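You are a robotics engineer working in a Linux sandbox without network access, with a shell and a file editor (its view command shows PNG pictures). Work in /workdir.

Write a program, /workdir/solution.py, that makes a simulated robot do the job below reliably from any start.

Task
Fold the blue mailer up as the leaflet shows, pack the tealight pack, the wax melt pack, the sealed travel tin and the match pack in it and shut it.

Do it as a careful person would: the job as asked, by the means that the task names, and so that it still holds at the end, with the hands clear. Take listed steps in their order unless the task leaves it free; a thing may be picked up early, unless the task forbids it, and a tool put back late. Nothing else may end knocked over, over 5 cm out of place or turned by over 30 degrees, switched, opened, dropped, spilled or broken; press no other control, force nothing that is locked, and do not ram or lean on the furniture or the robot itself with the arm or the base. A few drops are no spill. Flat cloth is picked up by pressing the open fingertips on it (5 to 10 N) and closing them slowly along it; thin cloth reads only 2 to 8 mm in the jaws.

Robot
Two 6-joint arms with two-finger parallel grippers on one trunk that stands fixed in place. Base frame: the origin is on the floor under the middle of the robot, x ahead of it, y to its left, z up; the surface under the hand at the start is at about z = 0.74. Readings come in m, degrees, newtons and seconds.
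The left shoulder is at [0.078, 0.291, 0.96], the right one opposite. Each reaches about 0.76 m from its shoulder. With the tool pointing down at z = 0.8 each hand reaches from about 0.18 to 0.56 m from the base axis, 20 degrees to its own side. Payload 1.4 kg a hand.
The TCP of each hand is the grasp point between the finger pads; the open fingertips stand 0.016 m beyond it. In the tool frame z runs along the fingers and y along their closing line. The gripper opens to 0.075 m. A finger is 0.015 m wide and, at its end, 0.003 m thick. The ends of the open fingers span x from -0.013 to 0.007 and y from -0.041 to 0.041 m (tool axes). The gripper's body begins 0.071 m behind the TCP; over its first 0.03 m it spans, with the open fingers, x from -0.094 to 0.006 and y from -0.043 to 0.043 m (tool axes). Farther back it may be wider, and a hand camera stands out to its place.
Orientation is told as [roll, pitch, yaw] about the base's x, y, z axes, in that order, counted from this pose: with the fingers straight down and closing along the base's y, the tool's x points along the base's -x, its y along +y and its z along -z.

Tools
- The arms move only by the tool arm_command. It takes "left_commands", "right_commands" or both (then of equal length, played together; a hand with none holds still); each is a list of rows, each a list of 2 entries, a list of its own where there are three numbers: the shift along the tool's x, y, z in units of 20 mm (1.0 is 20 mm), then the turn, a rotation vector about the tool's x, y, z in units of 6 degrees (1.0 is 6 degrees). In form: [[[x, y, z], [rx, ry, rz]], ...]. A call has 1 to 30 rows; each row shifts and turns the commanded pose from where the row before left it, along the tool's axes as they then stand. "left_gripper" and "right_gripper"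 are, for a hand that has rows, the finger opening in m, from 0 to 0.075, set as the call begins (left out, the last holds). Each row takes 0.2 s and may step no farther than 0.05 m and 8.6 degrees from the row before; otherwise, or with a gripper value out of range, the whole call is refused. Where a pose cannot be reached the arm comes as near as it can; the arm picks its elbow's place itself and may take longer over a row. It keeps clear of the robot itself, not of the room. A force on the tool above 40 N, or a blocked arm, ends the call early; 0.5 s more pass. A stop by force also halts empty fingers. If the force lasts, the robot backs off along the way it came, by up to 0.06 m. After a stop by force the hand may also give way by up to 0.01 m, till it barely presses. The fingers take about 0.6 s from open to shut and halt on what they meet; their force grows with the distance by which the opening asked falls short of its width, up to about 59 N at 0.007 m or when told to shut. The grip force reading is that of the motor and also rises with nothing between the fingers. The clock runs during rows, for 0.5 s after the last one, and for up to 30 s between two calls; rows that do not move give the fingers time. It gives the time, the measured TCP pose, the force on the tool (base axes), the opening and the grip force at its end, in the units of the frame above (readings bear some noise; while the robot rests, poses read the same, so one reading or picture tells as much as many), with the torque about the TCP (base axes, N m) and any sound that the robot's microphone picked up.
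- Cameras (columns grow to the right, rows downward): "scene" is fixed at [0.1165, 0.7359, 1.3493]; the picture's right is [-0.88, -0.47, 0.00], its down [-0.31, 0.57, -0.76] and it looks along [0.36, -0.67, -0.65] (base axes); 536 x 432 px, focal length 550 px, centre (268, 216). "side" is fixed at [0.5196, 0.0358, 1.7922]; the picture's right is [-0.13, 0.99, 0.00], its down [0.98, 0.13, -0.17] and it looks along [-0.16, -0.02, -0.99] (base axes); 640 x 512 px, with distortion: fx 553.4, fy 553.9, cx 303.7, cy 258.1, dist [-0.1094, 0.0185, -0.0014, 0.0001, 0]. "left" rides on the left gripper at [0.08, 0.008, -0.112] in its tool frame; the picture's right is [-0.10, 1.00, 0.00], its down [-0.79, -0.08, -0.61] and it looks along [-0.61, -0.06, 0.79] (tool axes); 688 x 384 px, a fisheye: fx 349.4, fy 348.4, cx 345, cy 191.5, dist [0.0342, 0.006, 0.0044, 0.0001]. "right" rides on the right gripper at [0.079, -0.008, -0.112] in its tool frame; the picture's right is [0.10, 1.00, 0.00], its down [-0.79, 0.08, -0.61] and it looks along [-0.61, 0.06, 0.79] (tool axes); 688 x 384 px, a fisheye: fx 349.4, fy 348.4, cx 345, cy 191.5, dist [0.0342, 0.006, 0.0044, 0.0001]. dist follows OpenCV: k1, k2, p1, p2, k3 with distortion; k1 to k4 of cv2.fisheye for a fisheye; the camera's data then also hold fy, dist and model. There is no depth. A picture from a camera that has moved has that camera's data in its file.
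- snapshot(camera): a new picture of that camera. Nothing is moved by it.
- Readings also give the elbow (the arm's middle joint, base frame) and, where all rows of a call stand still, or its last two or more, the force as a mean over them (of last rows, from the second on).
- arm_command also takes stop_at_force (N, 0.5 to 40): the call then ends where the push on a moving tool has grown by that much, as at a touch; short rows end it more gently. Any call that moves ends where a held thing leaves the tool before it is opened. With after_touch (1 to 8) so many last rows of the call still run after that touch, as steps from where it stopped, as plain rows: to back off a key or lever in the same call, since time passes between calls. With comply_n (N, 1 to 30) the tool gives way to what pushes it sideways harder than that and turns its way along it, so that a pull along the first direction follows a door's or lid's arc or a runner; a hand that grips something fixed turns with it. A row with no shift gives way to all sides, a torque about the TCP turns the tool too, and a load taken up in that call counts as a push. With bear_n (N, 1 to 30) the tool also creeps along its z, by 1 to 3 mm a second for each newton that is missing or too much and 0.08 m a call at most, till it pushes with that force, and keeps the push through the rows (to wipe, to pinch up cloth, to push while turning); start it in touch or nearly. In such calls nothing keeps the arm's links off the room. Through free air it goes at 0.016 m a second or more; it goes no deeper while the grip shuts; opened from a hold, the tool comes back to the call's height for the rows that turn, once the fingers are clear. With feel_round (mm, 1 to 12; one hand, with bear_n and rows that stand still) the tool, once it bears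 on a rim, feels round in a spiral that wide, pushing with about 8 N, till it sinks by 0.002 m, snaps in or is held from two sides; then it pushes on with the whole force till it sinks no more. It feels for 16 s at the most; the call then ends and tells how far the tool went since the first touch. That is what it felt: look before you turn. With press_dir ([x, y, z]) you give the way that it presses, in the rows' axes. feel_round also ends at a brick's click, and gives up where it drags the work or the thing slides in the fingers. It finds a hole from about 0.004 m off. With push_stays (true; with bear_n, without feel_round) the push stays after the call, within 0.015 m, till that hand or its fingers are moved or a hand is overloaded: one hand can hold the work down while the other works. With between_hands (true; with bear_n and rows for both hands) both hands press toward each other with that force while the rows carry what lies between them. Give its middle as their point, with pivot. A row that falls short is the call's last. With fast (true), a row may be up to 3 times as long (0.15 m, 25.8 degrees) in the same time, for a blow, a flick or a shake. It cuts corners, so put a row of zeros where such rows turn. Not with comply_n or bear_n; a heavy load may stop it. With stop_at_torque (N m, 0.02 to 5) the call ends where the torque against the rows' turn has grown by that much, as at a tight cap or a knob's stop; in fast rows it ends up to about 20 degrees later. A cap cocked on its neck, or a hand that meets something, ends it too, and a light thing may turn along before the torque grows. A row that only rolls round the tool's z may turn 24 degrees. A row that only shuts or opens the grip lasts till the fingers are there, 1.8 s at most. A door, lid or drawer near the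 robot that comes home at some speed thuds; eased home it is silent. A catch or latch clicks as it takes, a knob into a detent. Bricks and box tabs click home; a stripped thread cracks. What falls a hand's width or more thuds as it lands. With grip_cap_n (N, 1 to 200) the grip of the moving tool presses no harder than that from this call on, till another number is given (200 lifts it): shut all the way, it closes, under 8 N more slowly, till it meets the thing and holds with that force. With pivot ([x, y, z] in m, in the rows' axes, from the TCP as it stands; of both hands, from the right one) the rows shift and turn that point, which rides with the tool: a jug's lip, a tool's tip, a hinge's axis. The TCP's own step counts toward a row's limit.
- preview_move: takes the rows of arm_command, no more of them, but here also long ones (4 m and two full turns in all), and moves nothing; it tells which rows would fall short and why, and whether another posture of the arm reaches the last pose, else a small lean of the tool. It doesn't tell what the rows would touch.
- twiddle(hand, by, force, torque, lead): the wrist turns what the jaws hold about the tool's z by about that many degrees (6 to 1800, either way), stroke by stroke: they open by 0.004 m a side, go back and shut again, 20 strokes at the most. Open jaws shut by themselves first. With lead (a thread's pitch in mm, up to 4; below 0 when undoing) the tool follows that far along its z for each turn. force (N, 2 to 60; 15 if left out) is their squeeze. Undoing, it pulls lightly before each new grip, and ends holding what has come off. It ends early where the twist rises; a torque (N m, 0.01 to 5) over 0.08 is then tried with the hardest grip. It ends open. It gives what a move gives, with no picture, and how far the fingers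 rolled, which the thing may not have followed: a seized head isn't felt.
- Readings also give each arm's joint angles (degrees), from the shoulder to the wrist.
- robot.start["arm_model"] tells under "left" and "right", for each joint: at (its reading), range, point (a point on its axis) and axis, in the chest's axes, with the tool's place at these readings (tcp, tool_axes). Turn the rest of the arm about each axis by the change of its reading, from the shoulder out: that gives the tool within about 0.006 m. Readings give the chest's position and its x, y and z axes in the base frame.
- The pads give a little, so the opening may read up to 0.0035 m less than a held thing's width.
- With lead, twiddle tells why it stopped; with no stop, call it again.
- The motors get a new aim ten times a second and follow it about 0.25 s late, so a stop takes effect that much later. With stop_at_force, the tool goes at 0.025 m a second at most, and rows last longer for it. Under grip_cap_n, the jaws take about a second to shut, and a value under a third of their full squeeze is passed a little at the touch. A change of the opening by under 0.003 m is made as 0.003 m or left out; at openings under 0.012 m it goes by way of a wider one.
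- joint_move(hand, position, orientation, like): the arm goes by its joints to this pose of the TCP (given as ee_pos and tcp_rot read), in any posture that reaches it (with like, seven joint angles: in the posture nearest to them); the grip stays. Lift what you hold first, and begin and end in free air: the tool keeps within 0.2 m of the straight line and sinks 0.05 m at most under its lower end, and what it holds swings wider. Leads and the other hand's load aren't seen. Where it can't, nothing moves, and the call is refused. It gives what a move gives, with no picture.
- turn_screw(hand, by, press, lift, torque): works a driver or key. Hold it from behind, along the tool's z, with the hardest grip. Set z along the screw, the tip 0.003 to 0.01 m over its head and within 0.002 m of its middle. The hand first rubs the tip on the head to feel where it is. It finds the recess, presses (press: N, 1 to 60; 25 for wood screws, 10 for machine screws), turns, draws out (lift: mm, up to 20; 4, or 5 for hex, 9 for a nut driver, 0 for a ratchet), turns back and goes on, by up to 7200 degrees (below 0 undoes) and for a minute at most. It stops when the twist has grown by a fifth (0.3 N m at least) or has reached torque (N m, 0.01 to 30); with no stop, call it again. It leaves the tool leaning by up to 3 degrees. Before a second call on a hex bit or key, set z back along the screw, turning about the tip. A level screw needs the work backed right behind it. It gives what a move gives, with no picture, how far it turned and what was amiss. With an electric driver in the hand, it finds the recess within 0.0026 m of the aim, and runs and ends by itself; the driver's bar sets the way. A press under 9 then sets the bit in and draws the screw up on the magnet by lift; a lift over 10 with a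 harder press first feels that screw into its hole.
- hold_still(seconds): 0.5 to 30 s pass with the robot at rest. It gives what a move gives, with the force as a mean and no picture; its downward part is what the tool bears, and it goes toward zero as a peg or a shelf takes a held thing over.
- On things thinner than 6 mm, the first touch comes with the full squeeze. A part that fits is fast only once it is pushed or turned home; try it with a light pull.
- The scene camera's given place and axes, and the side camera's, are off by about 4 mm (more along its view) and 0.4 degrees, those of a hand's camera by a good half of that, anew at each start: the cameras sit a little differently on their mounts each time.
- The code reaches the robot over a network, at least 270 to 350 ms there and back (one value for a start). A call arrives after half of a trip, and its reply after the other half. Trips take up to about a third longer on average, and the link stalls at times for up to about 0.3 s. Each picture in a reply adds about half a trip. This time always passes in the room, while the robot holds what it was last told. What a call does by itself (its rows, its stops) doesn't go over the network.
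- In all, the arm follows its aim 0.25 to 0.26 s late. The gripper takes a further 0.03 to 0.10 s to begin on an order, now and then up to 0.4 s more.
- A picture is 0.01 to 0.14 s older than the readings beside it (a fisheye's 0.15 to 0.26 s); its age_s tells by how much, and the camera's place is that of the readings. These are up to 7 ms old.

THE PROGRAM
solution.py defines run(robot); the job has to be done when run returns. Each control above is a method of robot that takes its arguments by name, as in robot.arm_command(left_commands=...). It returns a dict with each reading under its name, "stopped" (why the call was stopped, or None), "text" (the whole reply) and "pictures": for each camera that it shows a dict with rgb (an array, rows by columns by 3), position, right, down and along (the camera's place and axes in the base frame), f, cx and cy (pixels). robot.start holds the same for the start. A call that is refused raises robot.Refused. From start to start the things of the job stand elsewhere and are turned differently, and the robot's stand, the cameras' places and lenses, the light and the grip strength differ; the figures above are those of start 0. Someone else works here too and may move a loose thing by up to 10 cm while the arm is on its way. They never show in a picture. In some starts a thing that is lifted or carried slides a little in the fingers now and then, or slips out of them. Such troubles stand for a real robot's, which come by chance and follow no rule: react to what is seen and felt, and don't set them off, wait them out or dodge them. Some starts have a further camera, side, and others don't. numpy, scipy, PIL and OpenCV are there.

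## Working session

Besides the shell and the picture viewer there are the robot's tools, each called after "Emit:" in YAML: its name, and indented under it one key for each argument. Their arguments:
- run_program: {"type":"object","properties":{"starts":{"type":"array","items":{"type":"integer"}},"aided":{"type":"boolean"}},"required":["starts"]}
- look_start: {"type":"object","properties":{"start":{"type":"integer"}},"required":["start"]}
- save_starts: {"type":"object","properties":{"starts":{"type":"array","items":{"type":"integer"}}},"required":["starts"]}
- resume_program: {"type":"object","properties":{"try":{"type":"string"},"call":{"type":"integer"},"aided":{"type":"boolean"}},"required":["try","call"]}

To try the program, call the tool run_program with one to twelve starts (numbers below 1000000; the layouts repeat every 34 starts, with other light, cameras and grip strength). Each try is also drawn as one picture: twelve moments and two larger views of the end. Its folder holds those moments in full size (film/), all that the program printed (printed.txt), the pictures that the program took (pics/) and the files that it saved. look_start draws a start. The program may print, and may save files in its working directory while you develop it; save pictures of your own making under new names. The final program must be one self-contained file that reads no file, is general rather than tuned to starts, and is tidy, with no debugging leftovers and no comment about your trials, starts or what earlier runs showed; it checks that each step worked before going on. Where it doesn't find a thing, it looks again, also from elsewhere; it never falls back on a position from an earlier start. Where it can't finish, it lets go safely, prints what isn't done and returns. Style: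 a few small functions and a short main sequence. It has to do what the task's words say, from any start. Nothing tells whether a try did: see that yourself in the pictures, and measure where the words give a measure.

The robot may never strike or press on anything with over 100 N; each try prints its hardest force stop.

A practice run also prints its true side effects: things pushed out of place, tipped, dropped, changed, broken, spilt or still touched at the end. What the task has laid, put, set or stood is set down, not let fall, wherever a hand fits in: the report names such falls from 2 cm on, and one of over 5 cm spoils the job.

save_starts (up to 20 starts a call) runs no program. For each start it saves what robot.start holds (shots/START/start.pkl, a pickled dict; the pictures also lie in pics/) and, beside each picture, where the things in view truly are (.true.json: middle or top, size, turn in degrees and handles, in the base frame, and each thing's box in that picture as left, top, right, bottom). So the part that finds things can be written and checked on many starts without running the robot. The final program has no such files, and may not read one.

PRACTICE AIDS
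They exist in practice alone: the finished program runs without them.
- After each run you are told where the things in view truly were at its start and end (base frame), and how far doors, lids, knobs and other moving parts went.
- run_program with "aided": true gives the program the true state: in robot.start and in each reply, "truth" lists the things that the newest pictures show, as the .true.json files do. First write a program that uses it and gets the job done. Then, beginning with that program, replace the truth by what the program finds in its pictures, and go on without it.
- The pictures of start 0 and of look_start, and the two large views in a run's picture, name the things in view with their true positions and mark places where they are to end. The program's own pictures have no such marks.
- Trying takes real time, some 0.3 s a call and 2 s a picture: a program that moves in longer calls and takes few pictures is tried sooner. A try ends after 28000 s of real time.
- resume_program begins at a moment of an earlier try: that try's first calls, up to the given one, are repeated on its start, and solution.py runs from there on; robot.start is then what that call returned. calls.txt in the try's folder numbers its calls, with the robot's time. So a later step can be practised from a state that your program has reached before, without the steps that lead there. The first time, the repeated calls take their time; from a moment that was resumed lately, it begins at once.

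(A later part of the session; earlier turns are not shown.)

```bash
cd /workdir; cat src/turn.py src/walls.py
```

```text
from items import *

SHOULDER = {'L': np.array([0.078, 0.291, TABLE]), 'R': np.array([0.078, -0.291, TABLE])}
POSTURES = (0, 0.06, 0.87, 0, 0, 0), (0.06, 0, 0.84, 30, -15, -20), (-0.03, 0.12, 0.83, 40, 0, 20), \
    (0.03, 0.02, 0.85, 10, -25, 60), (-0.04, 0, 0.86, 0, 5, 90), (0.05, 0.12, 0.82, 15, -10, 40)
NEARER, FACING = np.array([0.392, 0, -np.pi / 2]), np.array([0.42, 0, -np.pi / 2])
EAR_FRONT, EAR_BACK, TUCK_SIDE, NOTCH = ((150, -64), (1, -1)), ((150, 64), (1, 1)), ((84, 231), (4, 3)), ((0, -111), (0, -1))


class Room:
    """Where there is room to work, judged from how the things lie at the start."""

    def __init__(self, place, items):
        rim, spots = apply(lying(place), RIM_POINT), np.array(list(items.values()))
        self.near, self.far = min(rim[:, 0].min(), spots[:, 0].min() - 0.02), rim[:, 0].max() + 0.008
        self.left, self.right = max(0.305, spots[:, 1].max()), min(-0.305, spots[:, 1].min())
        lid_left = np.cos(place[2]) > 0
        self.sideways = np.array([min(0.39, self.far - 0.219), -0.06 if lid_left else 0.06, np.radians(-8 if lid_left else -172)])

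    def admits(self, T):
        """Whether a hand at T keeps off the slope of the leaflet's stand."""
        x, y, z = apply(T, HULL).T
        return ((x < self.far - 0.005 + 0.58 * (z - TABLE)) | (abs(y) > 0.33)).all()


def seek_mailer(job):
    for x, y in ((0.28, 0.33), (0.25, 0.15), (0.3, 0.45)):
        job.rig.move(**{s: pose([x, -SIGN[s] * y, 0.95], turn(Z, SIGN[s] * 100 * y) @ DOWN) for s in 'LR'}, grip=dict(L=75, R=75), **TRAVEL)
        views = [job.rig.view(camera) for camera in (*job.rig.fixed, 'left', 'right')]
        place = find_mailer([view(job.belief.x) for _, view in views], {})
        if place is not None:
            job.belief.reset('place', place, (0.015, 0.015, 0.06))
            job.belief.update(views[:-2])
            return
    raise Failed('the mailer is nowhere to be seen')


def calibrate(job, side):
    """Learns an arm's errors from pictures of the flat blank."""
    hand, s = job.rig.hands[side], -SIGN[side]
    x, y, _ = job.belief.get('place')
    for dx, dy, z, lean, pitch, spin in POSTURES:
        T = pose([np.clip(x, 0.38, 0.45) + dx, np.clip(y, -0.07, 0.07) + s * dy, z], turn(X, -s * lean) @ turn(Y, pitch) @ turn(Z, -s * spin) @ DOWN)
        if hand.reaches(T):
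            job.rig.move(**{side: T}, wait=1, **TRAVEL)
            pic = job.rig.robot.snapshot(camera=hand.name)['pictures'][hand.name]
            shift = None if hand.shift.any() else hand.tip_shift(pic)
            hand.shift = hand.shift if shift is None else shift
            job.belief.update([(hand.name, hand.view(pic))], (24, 12, 6, 3, 2))
    job.rig.move(**{side: PARK[side]}, **TRAVEL)


def survey(job):
    seek_mailer(job)
    for side in 'LR':
        calibrate(job, side)
    seek_items(job, ITEMS)
    job.room = Room(job.belief.get('place'), job.items)


def route(job, goal):
    """Places on the mailer's way to goal that keep it off the leaflet's stand."""
    start = job.belief.get('place')
    change = goal - start
    change[2] = (change[2] + np.pi) % (2 * np.pi) - np.pi
    rim = carried(frames_of(np.eye(4), job.belief.angles())[RIM_PANEL], RIM_POINT)
    way = [start + s * change for s in np.linspace(0, 1, 2 + int(max(abs(change / (0.015, 0.015, 0.08)))))]
    return [start] + [place - X * max(0, apply(lying(place), rim[rim[:, 2] < 0.06])[:, 0].max() - job.room.far) for place in way[1:]]


def work_space(job, turning=False):
    """Discs (x, y, radius) that the mailer and the fingers will sweep."""
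    room = job.room
    discs = [(*FACING[:2], 0.2)] + [(FACING[0] + dx, dy, 0.06) for dx in (-0.05, 0.03) for dy in (-0.21, 0.21)]
    if turning:
        way = route(job, room.sideways)
        discs += [(*p[:2], 0.008) for place in way[1:] for p in apply(lying(place), RIM_POINT[::2])]
        discs += [(*place[:2], 0.19) for place in way] + [(*apply(lying(room.sideways), (0, 0.27, 0))[:2], 0.06)]
        swing = np.linspace(room.sideways, NEARER, 10)
        discs += [(*apply(lying(place), (x, y, 0))[:2], 0.04) for place in swing for x in (-0.195, 0.195) for y in (-0.04, 0.04)]
    return np.array(discs)


def finger_at(side, P):
    """A hand with its closed fingertips at P, leant as the reach asks."""
    out = (P - SHOULDER[side]) * (1, 1, 0)
    R = turn(np.cross(Z, out), -np.interp(np.linalg.norm(out), (0.4, 0.62), (0, 40))) @ turn(Z, SIGN[side] * 80) @ DOWN
    return pose(P - R @ TIP, R)


def nook_pairs(place):
    """Pairs of opposite inside corners of the blank, as (point, way out) for the left and the right hand."""
    for first, second in ((EAR_FRONT, EAR_BACK), (EAR_FRONT, TUCK_SIDE), (NOTCH, TUCK_SIDE)):
        for s in (1, -1):
            pair = [(np.array([side * x, y, 0]) / 1000, unit([side * u, v, 0])) for side, ((x, y), (u, v)) in ((s, first), (-s, second))]
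            yield dict(zip('RL', sorted(pair, key=lambda nook: apply(lying(place), nook[0])[1])))


def leads(job, nooks, way):
    """How many places of the way the fingertips can lead the blank through in these corners."""
    for k, place in enumerate(way):
        tips = {side: apply(lying(place), nooks[side][0]) for side in 'LR'}
        if tips['L'][1] < tips['R'][1] + 0.08 or not all(
                P[0] > job.room.near + 0.005 and job.rig.hands[side].reaches(finger_at(side, P)) for side, P in tips.items()):
            return k
    return len(way)


def lead_blank(job, nooks, goal):
    """Sets a fingertip in each of two corners of the blank and leads it over the table toward goal."""
    def tips(place, out=0.0, up=0.0):
        return {side: apply(lying(place), point + out * way_out + up * Z) for side, (point, way_out) in nooks.items()}

    def spots(place, out=0.0, up=0.0, squeeze=0.0, down=0.0, coming=None):
        at = tips(place, out, up)
        drag = {side: 0 if coming is None else 0.6 * down * unit(P - tips(coming)[side]) for side, P in at.items()}
        return {side: (finger_at(side, P), squeeze * unit(at[OTHER[side]] - P) - down * Z + drag[side], P) for side, P in at.items()}

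    def go(stages, **options):
        job.rig.move(**{side: [stage[side] for stage in stages] for side in 'LR'}, **options)
    before = job.belief.get('place')
    go([spots(before, 0.014, 0.06)], grip=dict(L=0, R=0), **TRAVEL)
    job.look(0.006)
    way = route(job, goal)
    way = way[:leads(job, nooks, way)]
    if len(way) > 1:
        go([spots(way[0], 0.014, 0.02), spots(way[0], 0.014), spots(way[0], 0.012, 0, 0, 4), spots(way[0], 0, 0, 3.5, 4)], step=0.01)
        for k in range(0, len(way) - 1, 4):
            end = way[k:k + 5][-1]
            go([spots(place, 0, 0, 3, 3.5, coming) for coming, place in zip(way[k:], way[k + 1:k + 5])], step=0.01)
            if max(np.linalg.norm(apply(job.rig.hands[side].true(), TIP) - P) for side, P in tips(end).items()) > 0.03:
                break
        go([spots(end, 0.003, 0, 0, 2), spots(end, 0.012, 0.006), spots(end, 0.014, 0.06)], step=0.015)
        job.belief.reset('place', end, (0.008, 0.008, 0.06))
        job.look()


def turn_blank(job):
    """Lays the flat blank with its lid to one side, where both hands can get at its walls."""
    goal = job.room.sideways
    for _ in range(9):
        way = route(job, goal)
        if (abs(way[-1] - way[0]) < (0.014, 0.02, 0.1)).all():
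            return
        lead_blank(job, max(nook_pairs(way[0]), key=lambda nooks: leads(job, nooks, way)), goal)
    raise Failed('the blank does not turn')


def lay_out(job):
    clear_table(job, work_space(job, True))
    turn_blank(job)
from turn import *


def crack_lid(job, push):
    """Lifts the flat lid by a finger's friction on the tuck flap's edge, till its crease keeps a slight bend."""
    arc = Arc(job, 'lid', (0, 283, 1), aim(-90, 0, 14), panel='tuck', pad=14, tuck=6)
    edge = np.array([0, 283.0, 0])
    job.work([job.spot(edge + (0, 12, 50), arc.axes, arc.pad)], grip=28, **TRAVEL)
    job.hold((0, 100), aim(-90, -5, -12), 8.5)
    job.work([job.spot(edge + out * Y, arc.axes, arc.pad, (0, -inward, -down)) for out, inward, down in ((10, 0, 0), (9, 0, 4), (0, 1, 4), (0, push, 3))], step=0.008)
    job.work([arc.spot(a, min(a / 20, 1) * 1.2, push) for a in (6, 12, 18, 24, 30)], step=0.008, wait=1)
    job.work([arc.spot(18, 1, push - 1), arc.spot(8, 0, push / 2), arc.spot(6), arc.spot(6, shift=(0, 25, 10))], step=0.008)
    job.let_go(30)
    job.expect(5, lid=7, tuck=2)
    job.look()


def lid_gapes(job):
    return job.on_panel('tuck', (0, 283, 0))[2] > 10


def from_behind(angle):
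    return aim(-90, 0, np.interp(angle, (50, 100, 150), (62, 50, 35)))


def hold_base(job):
    if not job.holding:
        job.hold((0, -24), aim(-90, -5, -52), 9, above=30)


def swing_lid_up(job):
    """Slides the closed fingers in under the lid and swings it up, so that the back wall follows."""
    hold_base(job)
    bend = job.angle('lid')
    job.work([job.spot((0, y, z), aim(-90, 0, 45)) for y, z in ((313, 28), (293, 3), (273, 3), (265, 33))], grip=0, step=0.015)
    way = [(10, 'tuck', 271, 10), (30, 'tuck', 271, 15), (50, 'tuck', 268, 18), (62, 'lid', 215, 15), (72, 'lid', 170, 10)]
    job.work([Arc(job, 'back', (0, y, -2), aim(-90, 0, 50), panel, lid=bend + give, tuck=3).spot(a, 120 / (y - 59)) for a, panel, y, give in way], step=0.015)
    arc = Arc(job, 'back', (0, 160, -2), from_behind, 'lid', lid=bend + 9)
    job.sweep(arc, 72, 115, 1.5, stride=22)
    job.work([arc.spot(a) for a in (100, 80, 60, 40)], step=0.015)
    job.expect(back=55)


def push_back_wall(job, end, limit):
    """Pushes the back wall over so far that it springs back to upright."""
    arc, behind = Arc(job, 'back', (0, 109, -2), from_behind), job.spot((0, 200, 70), aim(-90, 0, 45))
    if not job.holding:
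        job.fly({job.worker: behind[0]}, 0)
        hold_base(job)
    start = min(job.angle('back') - 13, 65)
    job.work([arc.spot(start)], step=0.015)
    job.sweep(arc, start, end, 1.5, stride=18, limit=limit)
    job.rig.pause(6)
    job.work([arc.spot(a, max(0, (a - 100) / 10)) for a in (135, 120, 100, 85)] + [behind], step=0.015)
    job.let_go(30)
    job.help([job.spot((30, -190, 70), aim(-90, 0, -40))], **TRAVEL)
    job.expect(25, back=80)
    job.expect(8, lid=-2)
    job.expect(10, bearL=-22, bearR=-22)
    job.look(0.006)


def lid_side(job):
    """The hand on whose side the lid lies while the mailer stands sideways."""
    return 'L' if np.cos(job.room.sideways[2]) > 0 else 'R'


def raise_back(job):
    job.sides(lid_side(job), -SIGN[lid_side(job)])
    for push in (7, 9, 6, 11):
        if not lid_gapes(job):
            crack_lid(job, push)
    if not lid_gapes(job):
        raise Failed('the lid does not lift')
    if job.angle('back') < 50:
        swing_lid_up(job)
    for end, limit in ((146, 20.5), (151, 23), (156, 26)):
        if job.angle('back') < 85:
            push_back_wall(job, end, limit)
    if job.angle('back') < 80:
        raise Failed('the back wall does not stand')


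def tipped(job, degrees, depth):
    """A hand astride the tuck flap of the tipped mailer, with its fingertips that far down the flap."""
    return job.spot(job.on_panel('tuck', (0, 283 - depth, 1), base=degrees), turn(X, -degrees * 0.6) @ aim(-90, -40, 0))


def slip_under_front(job, rod):
    """Tips the mailer backward by its lid, lays the closed fingers under the front wall and lowers it onto them.
    The tipping finger creeps down the tuck flap, so that its friction keeps the mailer from sliding."""
    job.help([job.spot((0, 170, 260), aim(-90, -40, 10)), tipped(job, 0, -32)], grip=45, **TRAVEL)
    job.help([tipped(job, a, 14 + 0.6 * a) for a in (0, 10, 20, 30, 40)], step=0.015)
    job.work([job.spot((68, y, z), rod) for y, z in ((-149, 43), (-129, 3), (-92, 3))], grip=0, deg=8)
    job.help([tipped(job, a, 46 - 0.2 * a) for a in (30, 20, 10, 6)] + [tipped(job, 6, -32)], step=0.015)
    job.help([job.spot((-40, 40, 265), aim(-90, -35, 0)), job.spot((-50, 0, 200), aim(-105, -25, -5))], grip=0, **TRAVEL)
    job.expect(5, base=7)
    job.doubt(3, 'front', 'lid')
    job.doubt(6, 'back')


def raise_front(job):
    job.sides(OTHER[lid_side(job)], -SIGN[lid_side(job)])
    rod = aim(-90, 0, -45)
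    slip_under_front(job, rod)
    job.hold((-20, 22), aim(-105, -12, -6), 18, above=90)
    lifted = job.angle('front') + 3 * job.angle('base')
    job.expect(0.05, base=0)
    if lifted < 7:
        raise Failed('the finger is not under the front wall')
    arc = Arc(job, 'front', (68, -105, -2), lambda a: aim(-90, np.interp(a, (20, 80), (0, 16)), np.interp(a, (100, 150), (-45, -42))))
    job.sweep(arc, 20, 130, 5, stride=30)
    job.sweep(arc, 130, 147, 6, 2)
    job.work([arc.spot(a, max(0, (a - 100) / 10)) for a in (135, 120, 100, 85)] + [job.spot((60, -170, 70), rod)], step=0.015)
    job.let_go(90)
    job.expect(25, front=80)
    job.expect(8, fearL=-8, fearR=-8)
    job.look()
    if job.angle('front') < 60:
        raise Failed('the front wall does not stand')


def carry(job, goal):
    """Drags the pinched mailer to a new place."""
    T, _, P = job.holding
    way = route(job, goal)
    moves = [lying(place) @ np.linalg.inv(job.belief.place()) for place in way]
    job.holding = moves[-1] @ T, np.zeros(3), apply(moves[-1], P)
    job.help([raised(move @ T, 8) for move in moves] + [job.holding], step=0.015)
    job.belief.reset('place', way[-1], (0.006, 0.006, 0.05))


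def face_robot(job):
    """Sets the mailer in the middle with its front wall toward the robot, unless it stands so."""
    if (abs(route(job, NEARER)[-1] - job.belief.get('place')) < (0.015, 0.015, 0.05)).all():
        return
    job.park(job.worker)
    grasps = [((x, -58, 36 if job.packed else 25), aim(-90, out, back)) for x, out, back in ((-30, -20, 0), (-10, -8, 0), (-45, -30, 0), (-45, -30, 10), (0, 0, 0))]
    job.pinch(*next((g for g in grasps if job.rig.hands[job.helper].reaches(job.spot(*g)[0])), grasps[0]))
    carry(job, NEARER)
    job.let_go(60, grip=40)
    if not job.latched:
        job.expect(8, front=82)
    job.look()
```

```bash
cd /workdir; cat src/sides.py; cat tools/lg.sh tools/sum.sh tools/mk.sh tools/dry.py tools/ang.py; ls runs | tail -20
```

```text
from walls import *

GRASP = (-50, -58, 25), aim(-90, -30, 0)


def stand_by(job, side):
    s = 1 if side == job.worker else -1
    job.rig.move(**{side: job.spot((170 * s, -40, 110), aim(60 * s, 30 * s, 0))}, **TRAVEL)


def hand_over(job, worker):
    """Sets one hand to work, while the other holds the mailer down by its front wall."""
    if job.holding and job.worker == worker:
        return
    if job.holding:
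        job.let_go(70, grip=40)
    job.sides(worker)
    stand_by(job, worker)
    job.pinch(*GRASP)
    job.bear(10)


def back_ear_arc(job, knots, leans):
    return Arc(job, 'bear', (134, 74, -5), lambda a: aim(*(np.interp(a, knots, lean) for lean in leans)), back=86)


def fetch_back_ear(job):
    """Brings a back ear round to the front, with the hand laid low so that it keeps off the lid's wing."""
    arc = back_ear_arc(job, (-50, 10, 80), ((0, -10, -15), (53, 54, 54), (-20, -24, -30)))
    job.work([arc.spot(-50, shift=shift) for shift in ((45, 14, 35), (0, 10, 0))], grip=0, **TRAVEL)
    job.sweep(arc, -50, 108, 1.2, stride=60)
    job.work([arc.spot(a) for a in (80, 50)] + [arc.spot(35, shift=(55, 0, 45))])


def fold_ear(job, ear):
    if ear == 'fear':
        arc, start, end = Arc(job, ear, (132, -72, -5), aim(90, 32, 0)), -25, 158
    else:
        fetch_back_ear(job)
        arc, start, end = back_ear_arc(job, (35, 70, 110), ((105, 100, 92), (43, 38, 35), (-30, -28, -20))), 28, 170
    job.work([arc.spot(start, shift=(50, 0, 45)), arc.spot(start)], grip=0, **TRAVEL)
    job.sweep(arc, start, 145, 1.2, stride=60)
    job.work([arc.spot(end, 2.5)], step=0.008)
    job.rig.pause(2.5)
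    job.work([arc.spot(a) for a in (120, 90, 60)] + [arc.spot(60, shift=(45, 0, 50))], step=0.02)
    job.expect(42, **{ear: 85})
    job.doubt(6 if ear == 'bear' else 0, 'back')
    job.look()


def fold_ears(job):
    face_robot(job)
    for worker in (job.worker, job.helper):
        for ear in ('bear', 'fear'):
            for _ in range(2):
                if job.belief.angles()[ear + worker] < 55:
                    hand_over(job, worker)
                    fold_ear(job, ear)
            if job.belief.angles()[ear + worker] < 55:
                raise Failed('an ear does not stay in')


def right_back(job):
    """With the open jaws astride a wing: stands the back wall upright, and eases the wing back out of the side flap's way."""
    def jaws(x, y, push=0.0, z=80, pad=-37.5):
        return job.spot((x, y, z), turn(X, -10) @ aim(92, 56, 0), (0, pad), -push * Y)
    astride = job.on_panel('wing', (98, 165, 0))[1] + 35
    job.work([jaws(150, astride), jaws(98, astride)], grip=75, **TRAVEL)
    job.work([jaws(98, 78), jaws(98, job.on_panel('wing', (98, 140, -1), back=92)[1], 1.5)], step=0.008, wait=4)
    job.work([jaws(98, 85), jaws(160, 85)], step=0.015)
    job.expect(4, back=86)
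    job.doubt(4, 'lid')
    job.look()
    if job.on_panel('wing', (108, 171, 2.5))[1] < 55:
        job.work([jaws(x, y, 0, 112, 37.5) for x, y in ((165, 25), (108, 25), (108, 45))], step=0.015)
        job.work([jaws(108, 58, 0, 112, 37.5)], step=0.005, wait=3)
        job.work([jaws(x, 25, 0, 112, 37.5) for x in (108, 165)], step=0.015)
        job.expect(3, back=88)
        job.look()


def side_spot(job, x, z, lean, pad=0, force=(0, 0)):
    return job.spot((x, -15, z), aim(0, lean, np.interp(lean, (0, 30, 45), (-28, -25, 0))), pad, (force[0], 0, force[1]))


def roll_side(job):
    """Lifts a side flap from below, and rolls it over the ears between the open jaws."""
    def under(outer, roll, reach, lean, pad, force):
        return side_spot(job, *job.on_panel('inner', (reach, 0, -2), outer=outer, top=roll, inner=roll)[::2], lean, pad, force)
    job.work([side_spot(job, 265, 50, 45)], grip=0, **TRAVEL)
    job.heel(12)
    job.rig.move(**{job.worker: [side_spot(job, x, 10, 45) for x in (240, 185)]})
    job.bear(16)
    job.work([under(20, 4, 192, 45, 0, (-2, 1.5)), under(40, 7, 192, 45, 0, (-2, 1.5))], step=0.015)
    job.expect(8, outer=40, top=8, inner=7)
    job.look(0.005)
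    stages = (55, 10, 194, 42, (-2, 1)), (80, 14, 194, 35, (-2, 0)), (90, 25, 192, 30, (-2, -1)), (90, 37, 190, 28, (-1, -2))
    way = [under(*stage, 23, force) for *stage, force in stages]
    job.work(way, grip=46, step=0.015)
    job.expect(8, outer=85, top=30, inner=30)
    if job.lag(way[-1]) > 24:
        raise Failed('a side flap does not roll over')


def raise_side(job):
    """Stands a side flap up again that has been rolled and has sprung back."""
    job.expect(8, top=42, inner=66)
    job.work([side_spot(job, 200, 90, 40, -31), side_spot(job, 160, 33, 40, -31)], grip=62, **TRAVEL)
    job.work([side_spot(job, *stage, -31, (-2, 0)) for stage in ((146, 32, 37), (124, 35, 33), (108, 42, 31), (96, 44, 30))], step=0.012)


def curl_side(job):
    """Takes the inner wall down inside the ears with one finger."""
    if apart(job.rig.hands[job.helper].true(), job.holding[0])[0] > 0.011:
        job.look(0.01)
    job.work([side_spot(job, *stage, 23, (0, -3)) for stage in ((55, 63, 28), (53, 50, 15), (52, 38, 5), (52, 30, 0))], grip=46, step=0.008)
    job.expect(8, outer=90, top=68, inner=100)
    job.rolled.add(job.worker)


def latch_side(job):
    """Squeezes the double wall shut and pushes it down till its tabs click into the base. Tells whether they did."""
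    clicks = job.rig.clicks
    job.work([side_spot(job, 79, 24, 0, 0, (0, -2))], grip=32, step=0.004)
    job.work([side_spot(job, 80, 14, 0, 0, (0, -4))], step=0.006)
    if job.lag(side_spot(job, 80, 14, 0)) > 20:
        raise Failed('the jaws do not get down over a side wall')
    job.work([side_spot(job, 88, 12, 0)], grip=0, wait=4)
    for opening, down in ((7, 18), (8, 18), (8, 22), (9, 22), (6, 26)):
        if job.rig.clicks < clicks + 2:
            job.work([side_spot(job, 90, 14, 0)], grip=14, wait=1)
            job.work([side_spot(job, 90, 14, 0)], grip=opening, wait=2)
            job.work([side_spot(job, 90, 12, 0, 0, (0, -down))], step=0.008, wait=1)
            job.work([side_spot(job, 90, 12, 0)], step=0.008)
    job.work([side_spot(job, 90, 12, 0)], grip=35, wait=2)
    job.work([side_spot(job, 90, 80, 0), side_spot(job, 120, 110, 10)])
    return job.rig.clicks >= clicks + 2


def fold_sides(job):
    for worker in (job.worker, job.helper):
        if worker in job.latched:
            continue
        hand_over(job, worker)
        if not job.latched:
            carry(job, FACING)
            job.bear(10)
            job.look()
            right_back(job)
        if job.angle('outer') < 72 or job.angle('top') + job.angle('inner') < 150:
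            raise_side(job) if worker in job.rolled else roll_side(job)
            curl_side(job)
        else:
            job.work([side_spot(job, 75, z, 0) for z in (90, 45)], grip=46, step=0.015)
        if not latch_side(job):
            raise Failed('a side wall does not click home')
        job.latched.add(worker)
        job.expect(1, outer=90, top=80, inner=99, fear=90, bear=90, front=90, back=89)
        job.look()
    if job.holding:
        carry(job, NEARER)
        job.let_go(70, grip=40)
        job.look()
#!/bin/bash
# lg.sh RUN.START [from-step] [grep-pattern]: the log without the holder's part
r=${1%%.*}; s=${1#*.}; f=$(ls -d /workdir/runs/$(printf %03d $((10#$r)))_start$s)/log.txt
awk -v k="===== ${2:-}" 'index($0,k){f=1} f' $f | grep -E "${3:-.}" | sed -E 's/^ *([0-9]+)\.[0-9] /\1 /; s/  +/ /g; s/; the commanded pose is now the measured one//; s/ at [-0-9]+ [-0-9]+ [-0-9]+ err/ err/; s/ [0-9.]+s$//; s/ [a-z_]+\// /' | cut -c1-${W:-170}
#!/bin/bash
# sum.sh RUN: one summary a start from the dev logs
for d in /workdir/runs/$(printf %03d $((10#$1)))_start*; do echo "== ${d##*/}: $(grep -E 'WITHDRAW|FAILED|Traceback' $d/log.txt | sed -E 's/^ *([0-9]+)\.[0-9] /\1 /; s/!! WITHDRAW/W/' | cut -c1-70 | tr '\n' ';')"
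grep -E 'PEEK (end|failed)' $d/log.txt | tail -1 | grep -oE ' (lid|tuck|back|front|wing.|top.)=[^ ]+' | tr -d '\n'; echo; done
#!/bin/bash
# usage: mk.sh [dev ['python lines']]  -> concatenates the sources into solution.py
cd /workdir; : > solution.py
for f in base blank see rig fold items turn walls sides pack lid main $1; do [ -f src/$f.py ] && { grep -v '^from [a-z0-9_]* import \*' src/$f.py >> solution.py; echo >> solution.py; }; done
[ -n "$2" ] && echo "$2" >> solution.py
python3 - <<'P'
import re
s=re.sub(r'\n{4,}','\n\n\n',open('solution.py').read()).rstrip()+'\n'
open('solution.py','w').write(s); compile(s,'solution.py','exec')
P
"""Dry run of the steps with ideal arms: prints clearances per move.  usage: from dry import *; job=make(x,y,yaw,**angles); step(job)"""
import sys; sys.path.insert(0,'/workdir/tools')
from model import *
import inspect, fold, items, pack
from lid import *
SHOW=[]
def commanded(h,sp):
    T=sp[0]; K=KIN[h]; q,m=K.ik(T); tau=K.jac(q)[1].T@sum(np.r_[F,np.cross(P-T[:3,3],F)] for F,P in zip(sp[1::2],sp[2::2])); s=tau/SPRING
    return K.fk(q+(1+FLEX)*s/max(1,np.degrees(abs(s).max())/13))[0], np.degrees(abs(s).max())
def bodygap(P):
    v=np.vstack([v for n,v in P if n not in('upper','fore')]); a,b=v[:,0]-.16,v[:,2]-.875
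    return round(1000*np.where((a>0)|(b>0),np.hypot(np.maximum(a,0),np.maximum(b,0)),np.maximum(a,b)).min())
def stand(x,y,a): return ('stand',apply(lying([x,y,np.radians(a)]),np.array([[h*.5+d,w,h*.866] for h in (0,.3) for w in (-.207,.207) for d in (0,.01)])))
STANDS=[stand(.591,.103,12),stand(.591,-.103,-12),stand(.6,-.055,-10),stand(.6,.055,10)]
class DryHand:
    def __init__(s,h,T): s.h=h; s.kin=KIN[h]; s.sp=(T,np.zeros(3),T[:3,3]); s.w=75; s.name=NAME[h]; s.item=0
    def true(s): return s.sp[0]
    def push(s): return s.sp[1]
    def opening(s): return max(s.w,s.item)
    reaches=Hand.reaches
class Dry:
    def __init__(s,x,y,yaw,**ang):
        s.belief=Belief(); s.belief.reset('place',[x,y,np.radians(yaw)],0.001); s.on=True; s.quiet=False; s.worst={}; s.n=0; s.draw=set(); s.views=((0,35),(90,5),(0,89)); s.clicks=0; s.fixed=[]
        for k,v in ang.items(): s.belief.reset(k,v,1)
        s.hands={h:DryHand(h,PARK[h]) for h in 'LR'}
    def mailer(s): return mailer_parts(s.belief.place(),s.belief.angles())
    def move(s,grip=None,**o):
        paths={h:o[h] if isinstance(o[h],list) else [o[h]] for h in 'LR' if h in o}
        paths={h:[a if isinstance(a,tuple) else (a,np.zeros(3),a[:3,3]) for a in p] for h,p in paths.items()}
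        for h,w in (grip or {}).items(): s.hands[h].w=w
        s.n+=1; worst={}
        fr=[f for f in inspect.stack()[1:] if f.function not in('work','help','hold','let_go','sweep','pinch','bear','heel','go')][0]
        if fr.function=='latch_side': s.clicks+=0.6
        def note(k,v,tag=''):
            if k not in worst or v<worst[k][0]: worst[k]=(v,tag)
        for i in range(max([len(p) for p in paths.values()]+[0])):
            A={h:s.hands[h].sp for h in 'LR'}; B={h:paths[h][min(i,len(paths[h])-1)] if h in paths else A[h] for h in 'LR'}
            g=[apart(A[h][0],B[h][0]) for h in 'LR']; k=int(max(1,*[np.ceil(max(d/0.03,a/20)) for d,a in g]))
            for j in range(k):
                t=(j+1)/k
                for h in 'LR': s.hands[h].sp=(blend(A[h][0],B[h][0],t),A[h][1]*(1-t)+B[h][1]*t,A[h][2]*(1-t)+B[h][2]*t,*B[h][3:])
                if not s.on: continue
                G=s.mailer(); P={};C={}
                for h in 'LR':
                    H=s.hands[h]; w=H.opening()/1000; P[h],q,m=arm_parts(h,H.sp[0],w); C[h]=P[h]
                    if np.abs(H.sp[1]).max()>0:
                        c,sprung=commanded(h,H.sp); C[h],q,m2=arm_parts(h,c,w); m=min(m,m2); note(h+' spring',-round(sprung))
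                    if h in paths:
                        note(h+' ik',round(m),'@%d'%i); note(h+' body',bodygap(C[h])); note(h+' low',*lowest(P[h]))
                        for d,a,b in clearance(P[h],STANDS,0.03)[:1]: note(h+' stand',d,a+'@%d'%i)
                    for d,a,b in ([] if s.quiet else clearance(P[h],G,0.012)):
                        if h in paths: note(h+' '+b+(':f' if a[:2] in('f+','f-') else ':'+a),d,'@%d'%i)
                for nm,Q in (('LR',P),('cmdLR',C)):
                    for d,a,b in clearance(Q["L"],Q["R"],0.05)[:1]: note(nm,d,a+'/'+b+'@%d'%i)
        lim={'ik':15,'body':30,'low':28,'spring':-9}
        o=' '.join('%s=%s%s'%(k,v,t and '('+t+')') for k,(v,t) in sorted(worst.items()) if v<lim.get(k[2:],99))
        if s.quiet:
            for k,(v,t) in worst.items():
                k=k.split()[-1]
                if k in('ik','body','cmdLR','stand') and v<s.worst.get((fr.function,k),(99,))[0]: s.worst[fr.function,k]=(v,fr.lineno)
        elif s.on: print('%2d %s:%d'%(s.n,fr.function,fr.lineno),o)
        if s.n in s.draw: s.show()
        if -s.n in s.draw: s.show(True)
    def report(s,lim=dict(ik=8,body=12,cmdLR=22,stand=12)):
        return ' '.join('%s:%d.%s=%d'%(f,l,k,v) for (f,k),(v,l) in s.worst.items() if v<lim[k])
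    def send(s,paths,grip=None,**o):
        for h,w in (grip or {}).items(): s.hands[h].w=w
    def view(s,c): return None
    def pause(s,t): pass
    def show(s,cmd=False):
        G=[(s.mailer(),(230,150,70))]+[(arm_parts(h,commanded(h,s.hands[h].sp)[0] if cmd else s.hands[h].sp[0],s.hands[h].opening()/1000)[0],c) for h,c in (('L',(90,200,90)),('R',(90,90,230)))]
        SHOW.extend(render(G,v,s.belief.place()[:3,3]+[0,0,0.1],1100) for v in s.views)
def _look(job,*a,**k):
    if job.angle('lid')==7: job.expect(lid=9)
Job.look=_look
items.note_items=lambda job,views,names,*a:list(names)
def _holds(job,name): job.rig.hands[SIDE[name]].item=ITEMS[name][1]; return True
def _in(job,name): job.rig.hands[SIDE[name]].item=0; return True
items.holds=pack.holds=_holds; pack.in_mailer=_in
def make(x,y,yaw,far=0.7,**ang):
    job=Job(Dry(x,y,yaw,**ang)); job.items=dict(zip(ITEMS,map(np.array,([.43,.31,0],[.53,.31,1.57],[.43,-.31,0],[.33,-.3,0.5]))))
    job.room=Room(np.array([x,y,np.radians(yaw)]),job.items); job.room.far=far; return job
def out(cols=3,sc=0.8):
    if SHOW: mont(SHOW,cols,'/workdir/view/a.png',sc)
"""ang.py RUN[.START] tagregex names: believed(true) angles at the last picture of each look"""
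import sys,re; sys.path.insert(0,'/workdir/tools')
from logs import *
from main import Belief
SH={'front wall': 'front', 'back wall': 'back', 'lid': 'lid', 'tuck flap': 'tuck'}
for s,n in (('L','left'),('R','right')):
    for k,v in {'front ear':'fear','back ear':'bear','outer wall':'outer','wall top':'top','inner wall':'inner','lid wing':'wing'}.items(): SH[n+' '+k]=v+s
run,_,st=sys.argv[1].partition('.')
for d in sorted(glob.glob('/workdir/runs/%03d_start%s'%(int(run),st or '*'))):
    o=''
    for l in open(d+'/log.txt'):
        m=re.search(r'#(\d+) LOOK (\S+)',l)
        if m and re.search(sys.argv[2],m[2]):
            n=int(m[1]); A={}
            for i in (n-2,n-1,n):
                for t in pickle.load(open(d+'/log_%03d.pkl'%i,'rb'))['truth'] or []:
                    if t['name'][12:] in SH and 'now' in t: A[SH[t['name'][12:]]]=t['now']
            try: B=Belief(); B.x=pickle.load(open(d+'/log_%03d.pkl'%(n+1),'rb'))['x']
            except FileNotFoundError: continue
            o+=' ['+m[2].split('/')[-1][:9]+''.join(' %.0f(%s)'%(B.angles()[k],'%.0f'%A[k] if k in A else '?') for k in sys.argv[3:])+']'
    print(d.split('_')[-1],o)
066_start26
066_start4
066_start5
066_start6
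066_start7
066_start8
066_start9
067_start1
068_start1
068_start11
068_start15
068_start17
068_start19
068_start2
068_start26
068_start3
068_start6
068_start7
068_start8
068_start9
```

```bash
cd /workdir; cat src/see.py
```

```text
from base import *
from blank import *

SLOTS = [[(sx * 84, sy * 18.5), (sx * 84, sy * 43.5), (sx * 89, sy * 43.5), (sx * 89, sy * 18.5)][::sx * sy] for sx in (-1, 1) for sy in (-1, 1)]


def edge_samples(spacing=4.0):
    """Points along every panel's outline: panel number, point, direction of the edge."""
    rows = []
    for k, (name, panel) in enumerate(PANELS.items()):
        for outline in [panel[3]] + (SLOTS if name == 'base' else []):
            for a, b in zip(np.array(outline, float), np.roll(outline, -1, 0)):
                n = int(np.linalg.norm(b - a) / spacing)
                rows += [[k, *(a + (b - a) * (i + 0.5) / n) / 1000, CARD / 2, *unit(b - a), 0] for i in range(n)]
    rows = np.array(rows)
    return rows[:, 0].astype(int), rows[:, 1:4], rows[:, 4:]


def rim_samples():
    """The corners of every panel, and enough points between them to follow a fisheye's bend."""
    rows = np.array([[k, *(a + (b - a) * s) / 1000, CARD / 2] for k, panel in enumerate(PANELS.values())
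                     for a, b in zip(np.array(panel[3], float), np.roll(panel[3], -1, 0))
                     for s in np.linspace(0, 1, 1 + int(np.linalg.norm(b - a) / 25), endpoint=False)])
    return rows[:, 0].astype(int), rows[:, 1:]


def panel_masks():
    masks = np.zeros((len(PANELS), 900, 900), np.uint8)
    for mask, (name, panel) in zip(masks, PANELS.items()):
        for outline, value in [(panel[3], 1)] + [(s, 0) for s in SLOTS if name == 'base']:
            cv2.fillPoly(mask, [np.int32((np.array(outline) + (225, 140)) * 32)], value, shift=4)
    return masks


EDGE_PANEL, EDGE_POINT, EDGE_ALONG = edge_samples()
RIM_PANEL, RIM_POINT = rim_samples()
COMPASS = np.array([f(np.arange(24) * np.pi / 12) for f in (np.cos, np.sin)])
MASKS = panel_masks()


def cast(frames, origin, rays):
    """For rays from origin: the number of the first panel met (-1: none) and how far along the ray it is."""
    first, depth = np.full(len(rays), -1), np.full(len(rays), np.inf)
    for k, T in enumerate(frames):
        o, d = T[:3, :3].T @ (origin - T[:3, 3]), rays @ T[:3, :3]
        t = (CARD / 2 - o[2]) / (d[:, 2] + 1e-12)
        cell = np.clip((o[:2] + t[:, None] * d[:, :2] + (0.225, 0.14)) * 2000 + 0.5, 0, 899).astype(int)
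        hit = (t > 0) & (t < depth) & (MASKS[k, cell[:, 1], cell[:, 0]] > 0)
        first[hit], depth[hit] = k, t[hit]
    return first, depth


def frames_of(M, angles):
    return np.array([M @ T for T in panel_poses(angles).values()])


def carried(frames, points):
    return np.einsum('nij,nj->ni', frames[:, :3, :3], points) + frames[:, :3, 3]


def camera_pose(pic):
    return pose(pic['position'], Rot.from_matrix(np.array([pic['right'], pic['down'], pic['along']]).T).as_matrix())


def posed(pic, C):
    return dict(pic, position=C[:3, 3], right=C[:3, 0], down=C[:3, 1], along=C[:3, 2])


def sample(image, uv):
    uv = uv.astype(np.float32)
    return cv2.remap(image, uv[..., 0], uv[..., 1], cv2.INTER_LINEAR, borderMode=cv2.BORDER_REPLICATE)


def blueness(rgb):
    rgb = rgb.astype(np.float32)
    return (rgb[..., 2] - rgb[..., 0]) / (rgb[..., 2] + rgb[..., 0] + 12)


def find_edges(pic, frames, reach):
    """Seeks the blank's visible outline in a picture, up to reach pixels from where the model puts it."""
    F, eye = frames[EDGE_PANEL], np.asarray(pic['position'])
    P, along, normal = carried(F, EDGE_POINT), carried(F, EDGE_ALONG) - F[:, :3, 3], F[:, :3, 2]
    out = np.cross(P - eye, along)
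    out *= (np.sign(np.sum(out * np.cross(along, normal), 1)) / (np.linalg.norm(out, axis=1) + 1e-12))[:, None]
    face = np.sign(np.sum(out * normal, 1))[:, None] * CARD / 2
    own, near = cast(frames, eye, P - 0.0012 * out - eye)
    behind, _ = cast(frames, eye, P + 0.002 * out - eye)
    P = P + face * normal
    uv = project(pic, P)
    t = project(pic, P + 0.001 * along) - uv
    n = np.c_[t[:, 1], -t[:, 0]] / (np.linalg.norm(t, axis=1, keepdims=True) + 1e-9)
    n *= np.sign(np.sum(n * (project(pic, P + 0.001 * out) - uv), 1))[:, None]
    h, w = pic['rgb'].shape[:2]
    ok = (own == EDGE_PANEL) & (behind < 0) & (uv > 3).all(1) & (uv < (w - 4, h - 4)).all(1) & ((P - eye) @ pic['along'] > 0.02)
    if ok.sum() < 5:
        return None
    i = np.flatnonzero(ok)
    s = np.arange(-reach - 3, reach + 3.1, 0.5)
    side = np.c_[n[i, 1], -n[i, 0]][:, None]
    line = uv[i, None] + s[None, :, None] * n[i, None]
    rgb = sum(sample(pic['rgb'], line + d * side).astype(np.float32) for d in (-1, 0, 1)) / 3
    blue, red = blueness(rgb), rgb[..., 0]
    fall = (blue[:, 2:-10] - blue[:, 10:-2]) * (blue[:, :-12] > 0.06) * (blue[:, 12:] < -0.03) * (red[:, 12:] > 50)
    j = np.argmax(fall * np.exp(-0.25 * (s[6:-6] / reach) ** 2), 1)
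    rows = np.arange(len(i))[:, None]
    window = (rgb[..., 0] - 0.5 * rgb[..., 2])[rows, j[:, None] + np.arange(13)]
    low, high = window[:, :6].min(1, keepdims=True), window[:, 7:].max(1, keepdims=True)
    rise = np.clip((window - low) / (high - low + 1e-6), 0, 1)
    rise[np.arange(13) < np.argmin(window[:, :6], 1)[:, None]] = 0
    rise[np.arange(13) > 7 + np.argmax(window[:, 7:], 1)[:, None]] = 1
    offset = s[6 + j] + 3.25 - 0.5 * rise.sum(1)
    good = fall[rows[:, 0], j] > 0.12
    i, offset = i[good], offset[good]
    return dict(panel=EDGE_PANEL[i], point=EDGE_POINT[i] + face[i] * [0, 0, 1], uv=uv[i] + offset[:, None] * n[i], normal=n[i], sought=int(ok.sum()))


def edge_misfit(pic, frames, e):
    return np.sum((project(pic, carried(frames[e['panel']], e['point'])) - e['uv']) * e['normal'], 1)


def twist(x):
    return pose(x[:3], cv2.Rodrigues(x[3:6])[0])


def find_tip(pic, guess):
    """The pixel of the dark fingertip's apex near guess, or None."""
    u, v = np.int32(guess) - (24, 22)
    light = cv2.resize(pic['rgb'][v:v + 50, u:u + 48].max(2).astype(np.float32), None, fx=4, fy=4, interpolation=cv2.INTER_CUBIC)
    finger, ground = np.percentile(light[150:], 15), np.median(light[:30])
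    if ground < 1.5 * finger + 10:
        return None
    _, labels = cv2.connectedComponents(np.uint8(light < (finger + ground) / 2))
    rows, cols = np.nonzero(labels == np.argmax(np.bincount(labels[-1], minlength=2)[1:]) + 1)
    if len(rows) < 800 or rows.min() < 8:
        return None
    top = rows < rows.min() + 10
    return np.array([u + (cols[top].mean() + 0.5) / 4 - 0.5, v + rows.min() / 4 - 0.5])


def tints(rgb):
    """Each pixel's redness and blueness, counted from the table's."""
    light = np.log(cv2.GaussianBlur(rgb, (3, 3), 0).astype(np.float32) + 6)
    red, blue = light[..., 0] - light[..., 1], light[..., 2] - light[..., 1]
    wood = (rgb.max(2) > 70) & (abs(red - 0.1) < 0.17) & (abs(blue + 0.21) < 0.12)
    if wood.sum() < 500:
        return red - 0.09, blue + 0.19
    return red - np.median(red[wood]), blue - np.median(blue[wood])


def card_map(pic):
    """At a third of the size: 1 where a picture shows blue card, -1 where it shows the table, 0 where there is no telling."""
    rgb = pic['rgb']
    red, blue = tints(rgb)
    other = np.float32((rgb.max(2) > 75) & (blue - red < 0.12) & (blue > -0.17) & (abs(red - 0.07) < 0.17))
    for finger in pic.get('fingers', ()):
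        cv2.fillConvexPoly(other, cv2.convexHull(np.int32(finger)), 0)
    card = (red < -0.2) & (blue > 0.22) & (rgb.max(2) > 25)
    return cv2.resize(card - other, (rgb.shape[1] // 3, rgb.shape[0] // 3), interpolation=cv2.INTER_AREA)


def cover(pic, shown, frames):
    """How much blue card the model's silhouette covers in a picture, less all else that it covers."""
    mask = np.zeros(shown.shape, np.uint8)
    uv = np.int32(np.clip((project(pic, carried(frames[RIM_PANEL], RIM_POINT)) - 1) / 3, -900, 900) * 16)
    for outline in np.split(uv, np.flatnonzero(np.diff(RIM_PANEL)) + 1):
        cv2.fillPoly(mask, [outline], 1, shift=4)
    return float(shown[mask > 0].sum())


def climb(score, start, steps, halvings=3):
    """Pattern search for the highest score."""
    best, top = np.array(start, float), score(start)
    for level in range(halvings):
        for _ in range(12):
            before = top
            for step in np.vstack([np.diag(steps), -np.diag(steps)]) / 2 ** level:
                value = score(best + step)
                if value > top:
                    best, top = best + step, value
            if top == before:
                break
    return top, best


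def on_table(pic, uv, z=TABLE):
    """The point at height z that a pixel shows."""
    ahead = np.asarray(pic['position']) + np.asarray(pic['along']) * min(0.5, (pic['position'][2] - z) / max(0.2, -pic['along'][2]))
    return least_squares(lambda p: project(pic, [*p, z]) - uv, ahead[:2], x_scale=0.01, max_nfev=30).x


def find_mailer(pics, angles):
    """The mailer's place, sought over the whole table."""
    maps = [card_map(pic) for pic in pics]
    grid = np.array([(x, y, TABLE) for x in np.arange(0.14, 0.72, 0.01) for y in np.arange(-0.45, 0.46, 0.01)])
    blue = sum(cv2.remap(m, *np.float32((project(pic, grid) - 1) / 3).T[:, None], cv2.INTER_LINEAR)[0] for pic, m in zip(pics, maps)) > 0.5
    if blue.sum() < 120:
        return None
    shape = frames_of(np.eye(4), angles)
    centre = carried(shape[RIM_PANEL], RIM_POINT).mean(0) * (1, 1, 0)

    def score(p):
        frames = lying(p) @ pose(-centre) @ shape
        return sum(cover(pic, m, frames) for pic, m in zip(pics, maps))
    middle = np.median(grid[blue, :2], 0)
    seeds = [climb(score, [*middle, yaw], (0.02, 0.02, 0.15), 1) for yaw in np.arange(12) * np.pi / 6]
    best = climb(score, max(seeds, key=lambda s: s[0])[1], (0.01, 0.01, 0.06))[1]
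    return np.array([*apply(lying(best), -centre)[:2], best[2]])


def item_mask(rgb, name):
    red, blue = tints(rgb)
    mask = {'tealight pack': lambda: (red + 1.2 * np.maximum(blue, 0) < -0.1) & (blue > -0.55),
            'wax melt pack': lambda: (blue > 0.21) & (red > -0.025) & (red < 0.35),
            'sealed travel tin': lambda: (blue < -0.17) & (red > -0.1) & (red < 0.14 - 0.2 * blue),
            'match pack': lambda: red > 0.24 - 0.3 * np.minimum(blue, 0)}[name]() & (rgb.max(2) > 25)
    if name == TIN:
        gleam = (rgb[..., :2].min(2) > 240) & (cv2.dilate(np.uint8(mask), np.ones((25, 25))) > 0)
        mask |= gleam & (np.median(rgb[..., 1]) < 205)
    return cv2.morphologyEx(cv2.medianBlur(np.uint8(mask), 3), cv2.MORPH_CLOSE, np.ones((3, 3)))


def item_points(name):
    length, width, height = ITEMS[name]
    if name == TIN:
        rim = COMPASS.T * width / 2
    else:
        rim = np.array([(x * length / 2, y * width / 2) for x in (-1, 0, 1) for y in (-1, 0, 1)])
    return np.array([(*p, z) for p in rim for z in (0, height)]) / 1000


def lying(place, z=TABLE):
    return pose([place[0], place[1], z], turn([0, 0, 1], np.degrees(place[2])))


def lightness(pic, name, T):
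    """How light a pack's top is against the table round it; cups of the same tint are darker."""
    top = np.array([(x, y, 1) for x in np.linspace(-0.35, 0.35, 7) for y in np.linspace(-0.3, 0.3, 5)]) * ITEMS[name] / 1000
    ring = np.c_[COMPASS.T * 0.06, np.zeros(24)]
    top, ring = (sample(pic['rgb'], project(pic, apply(T, P))[None])[0].max(1) for P in (top, ring))
    return np.percentile(top, 60) / (np.percentile(ring, 60) + 1)


def find_item(pic, name, known=None, floor=TABLE):
    """Fits an item's outline to each patch of its colour. Gives (misfit, place) for each, the best first.
    Only near its known place may it be dark, as in the hand's shadow."""
    count, labels, stats, centres = cv2.connectedComponentsWithStats(item_mask(pic['rgb'], name))
    points, found = item_points(name), []
    for k in sorted(range(1, count), key=lambda k: -stats[k, 4])[:6]:
        centre = on_table(pic, centres[k], floor + 0.012)
        if stats[k, 4] < 50 or not (0.1 < centre[0] < 0.85 and abs(centre[1]) < 0.65):
            continue
        seen = (np.argwhere(labels == k)[:, ::-1] @ COMPASS).max(0) + 0.3

        def misfit(place):
            return (project(pic, apply(lying(place, floor), points)) @ COMPASS).max(0) - seen
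        size = np.mean(seen + np.roll(seen, 12))
        fits = [least_squares(misfit, [*centre, yaw], x_scale=(0.01, 0.01, 0.3), loss='soft_l1', max_nfev=20) for yaw in (0.1, 1.1, 2.1)[:1 if name == TIN else 3]]
        fit = min(fits, key=lambda f: f.cost)
        if name == TIN or (known is not None and np.linalg.norm(fit.x[:2] - known[:2]) < 0.04) or lightness(pic, name, lying(fit.x, floor)) > 0.93:
            found.append((max(0, np.mean(abs(fit.fun)) - 0.3) / size, fit.x))
    return sorted(found, key=lambda f: f[0])
```

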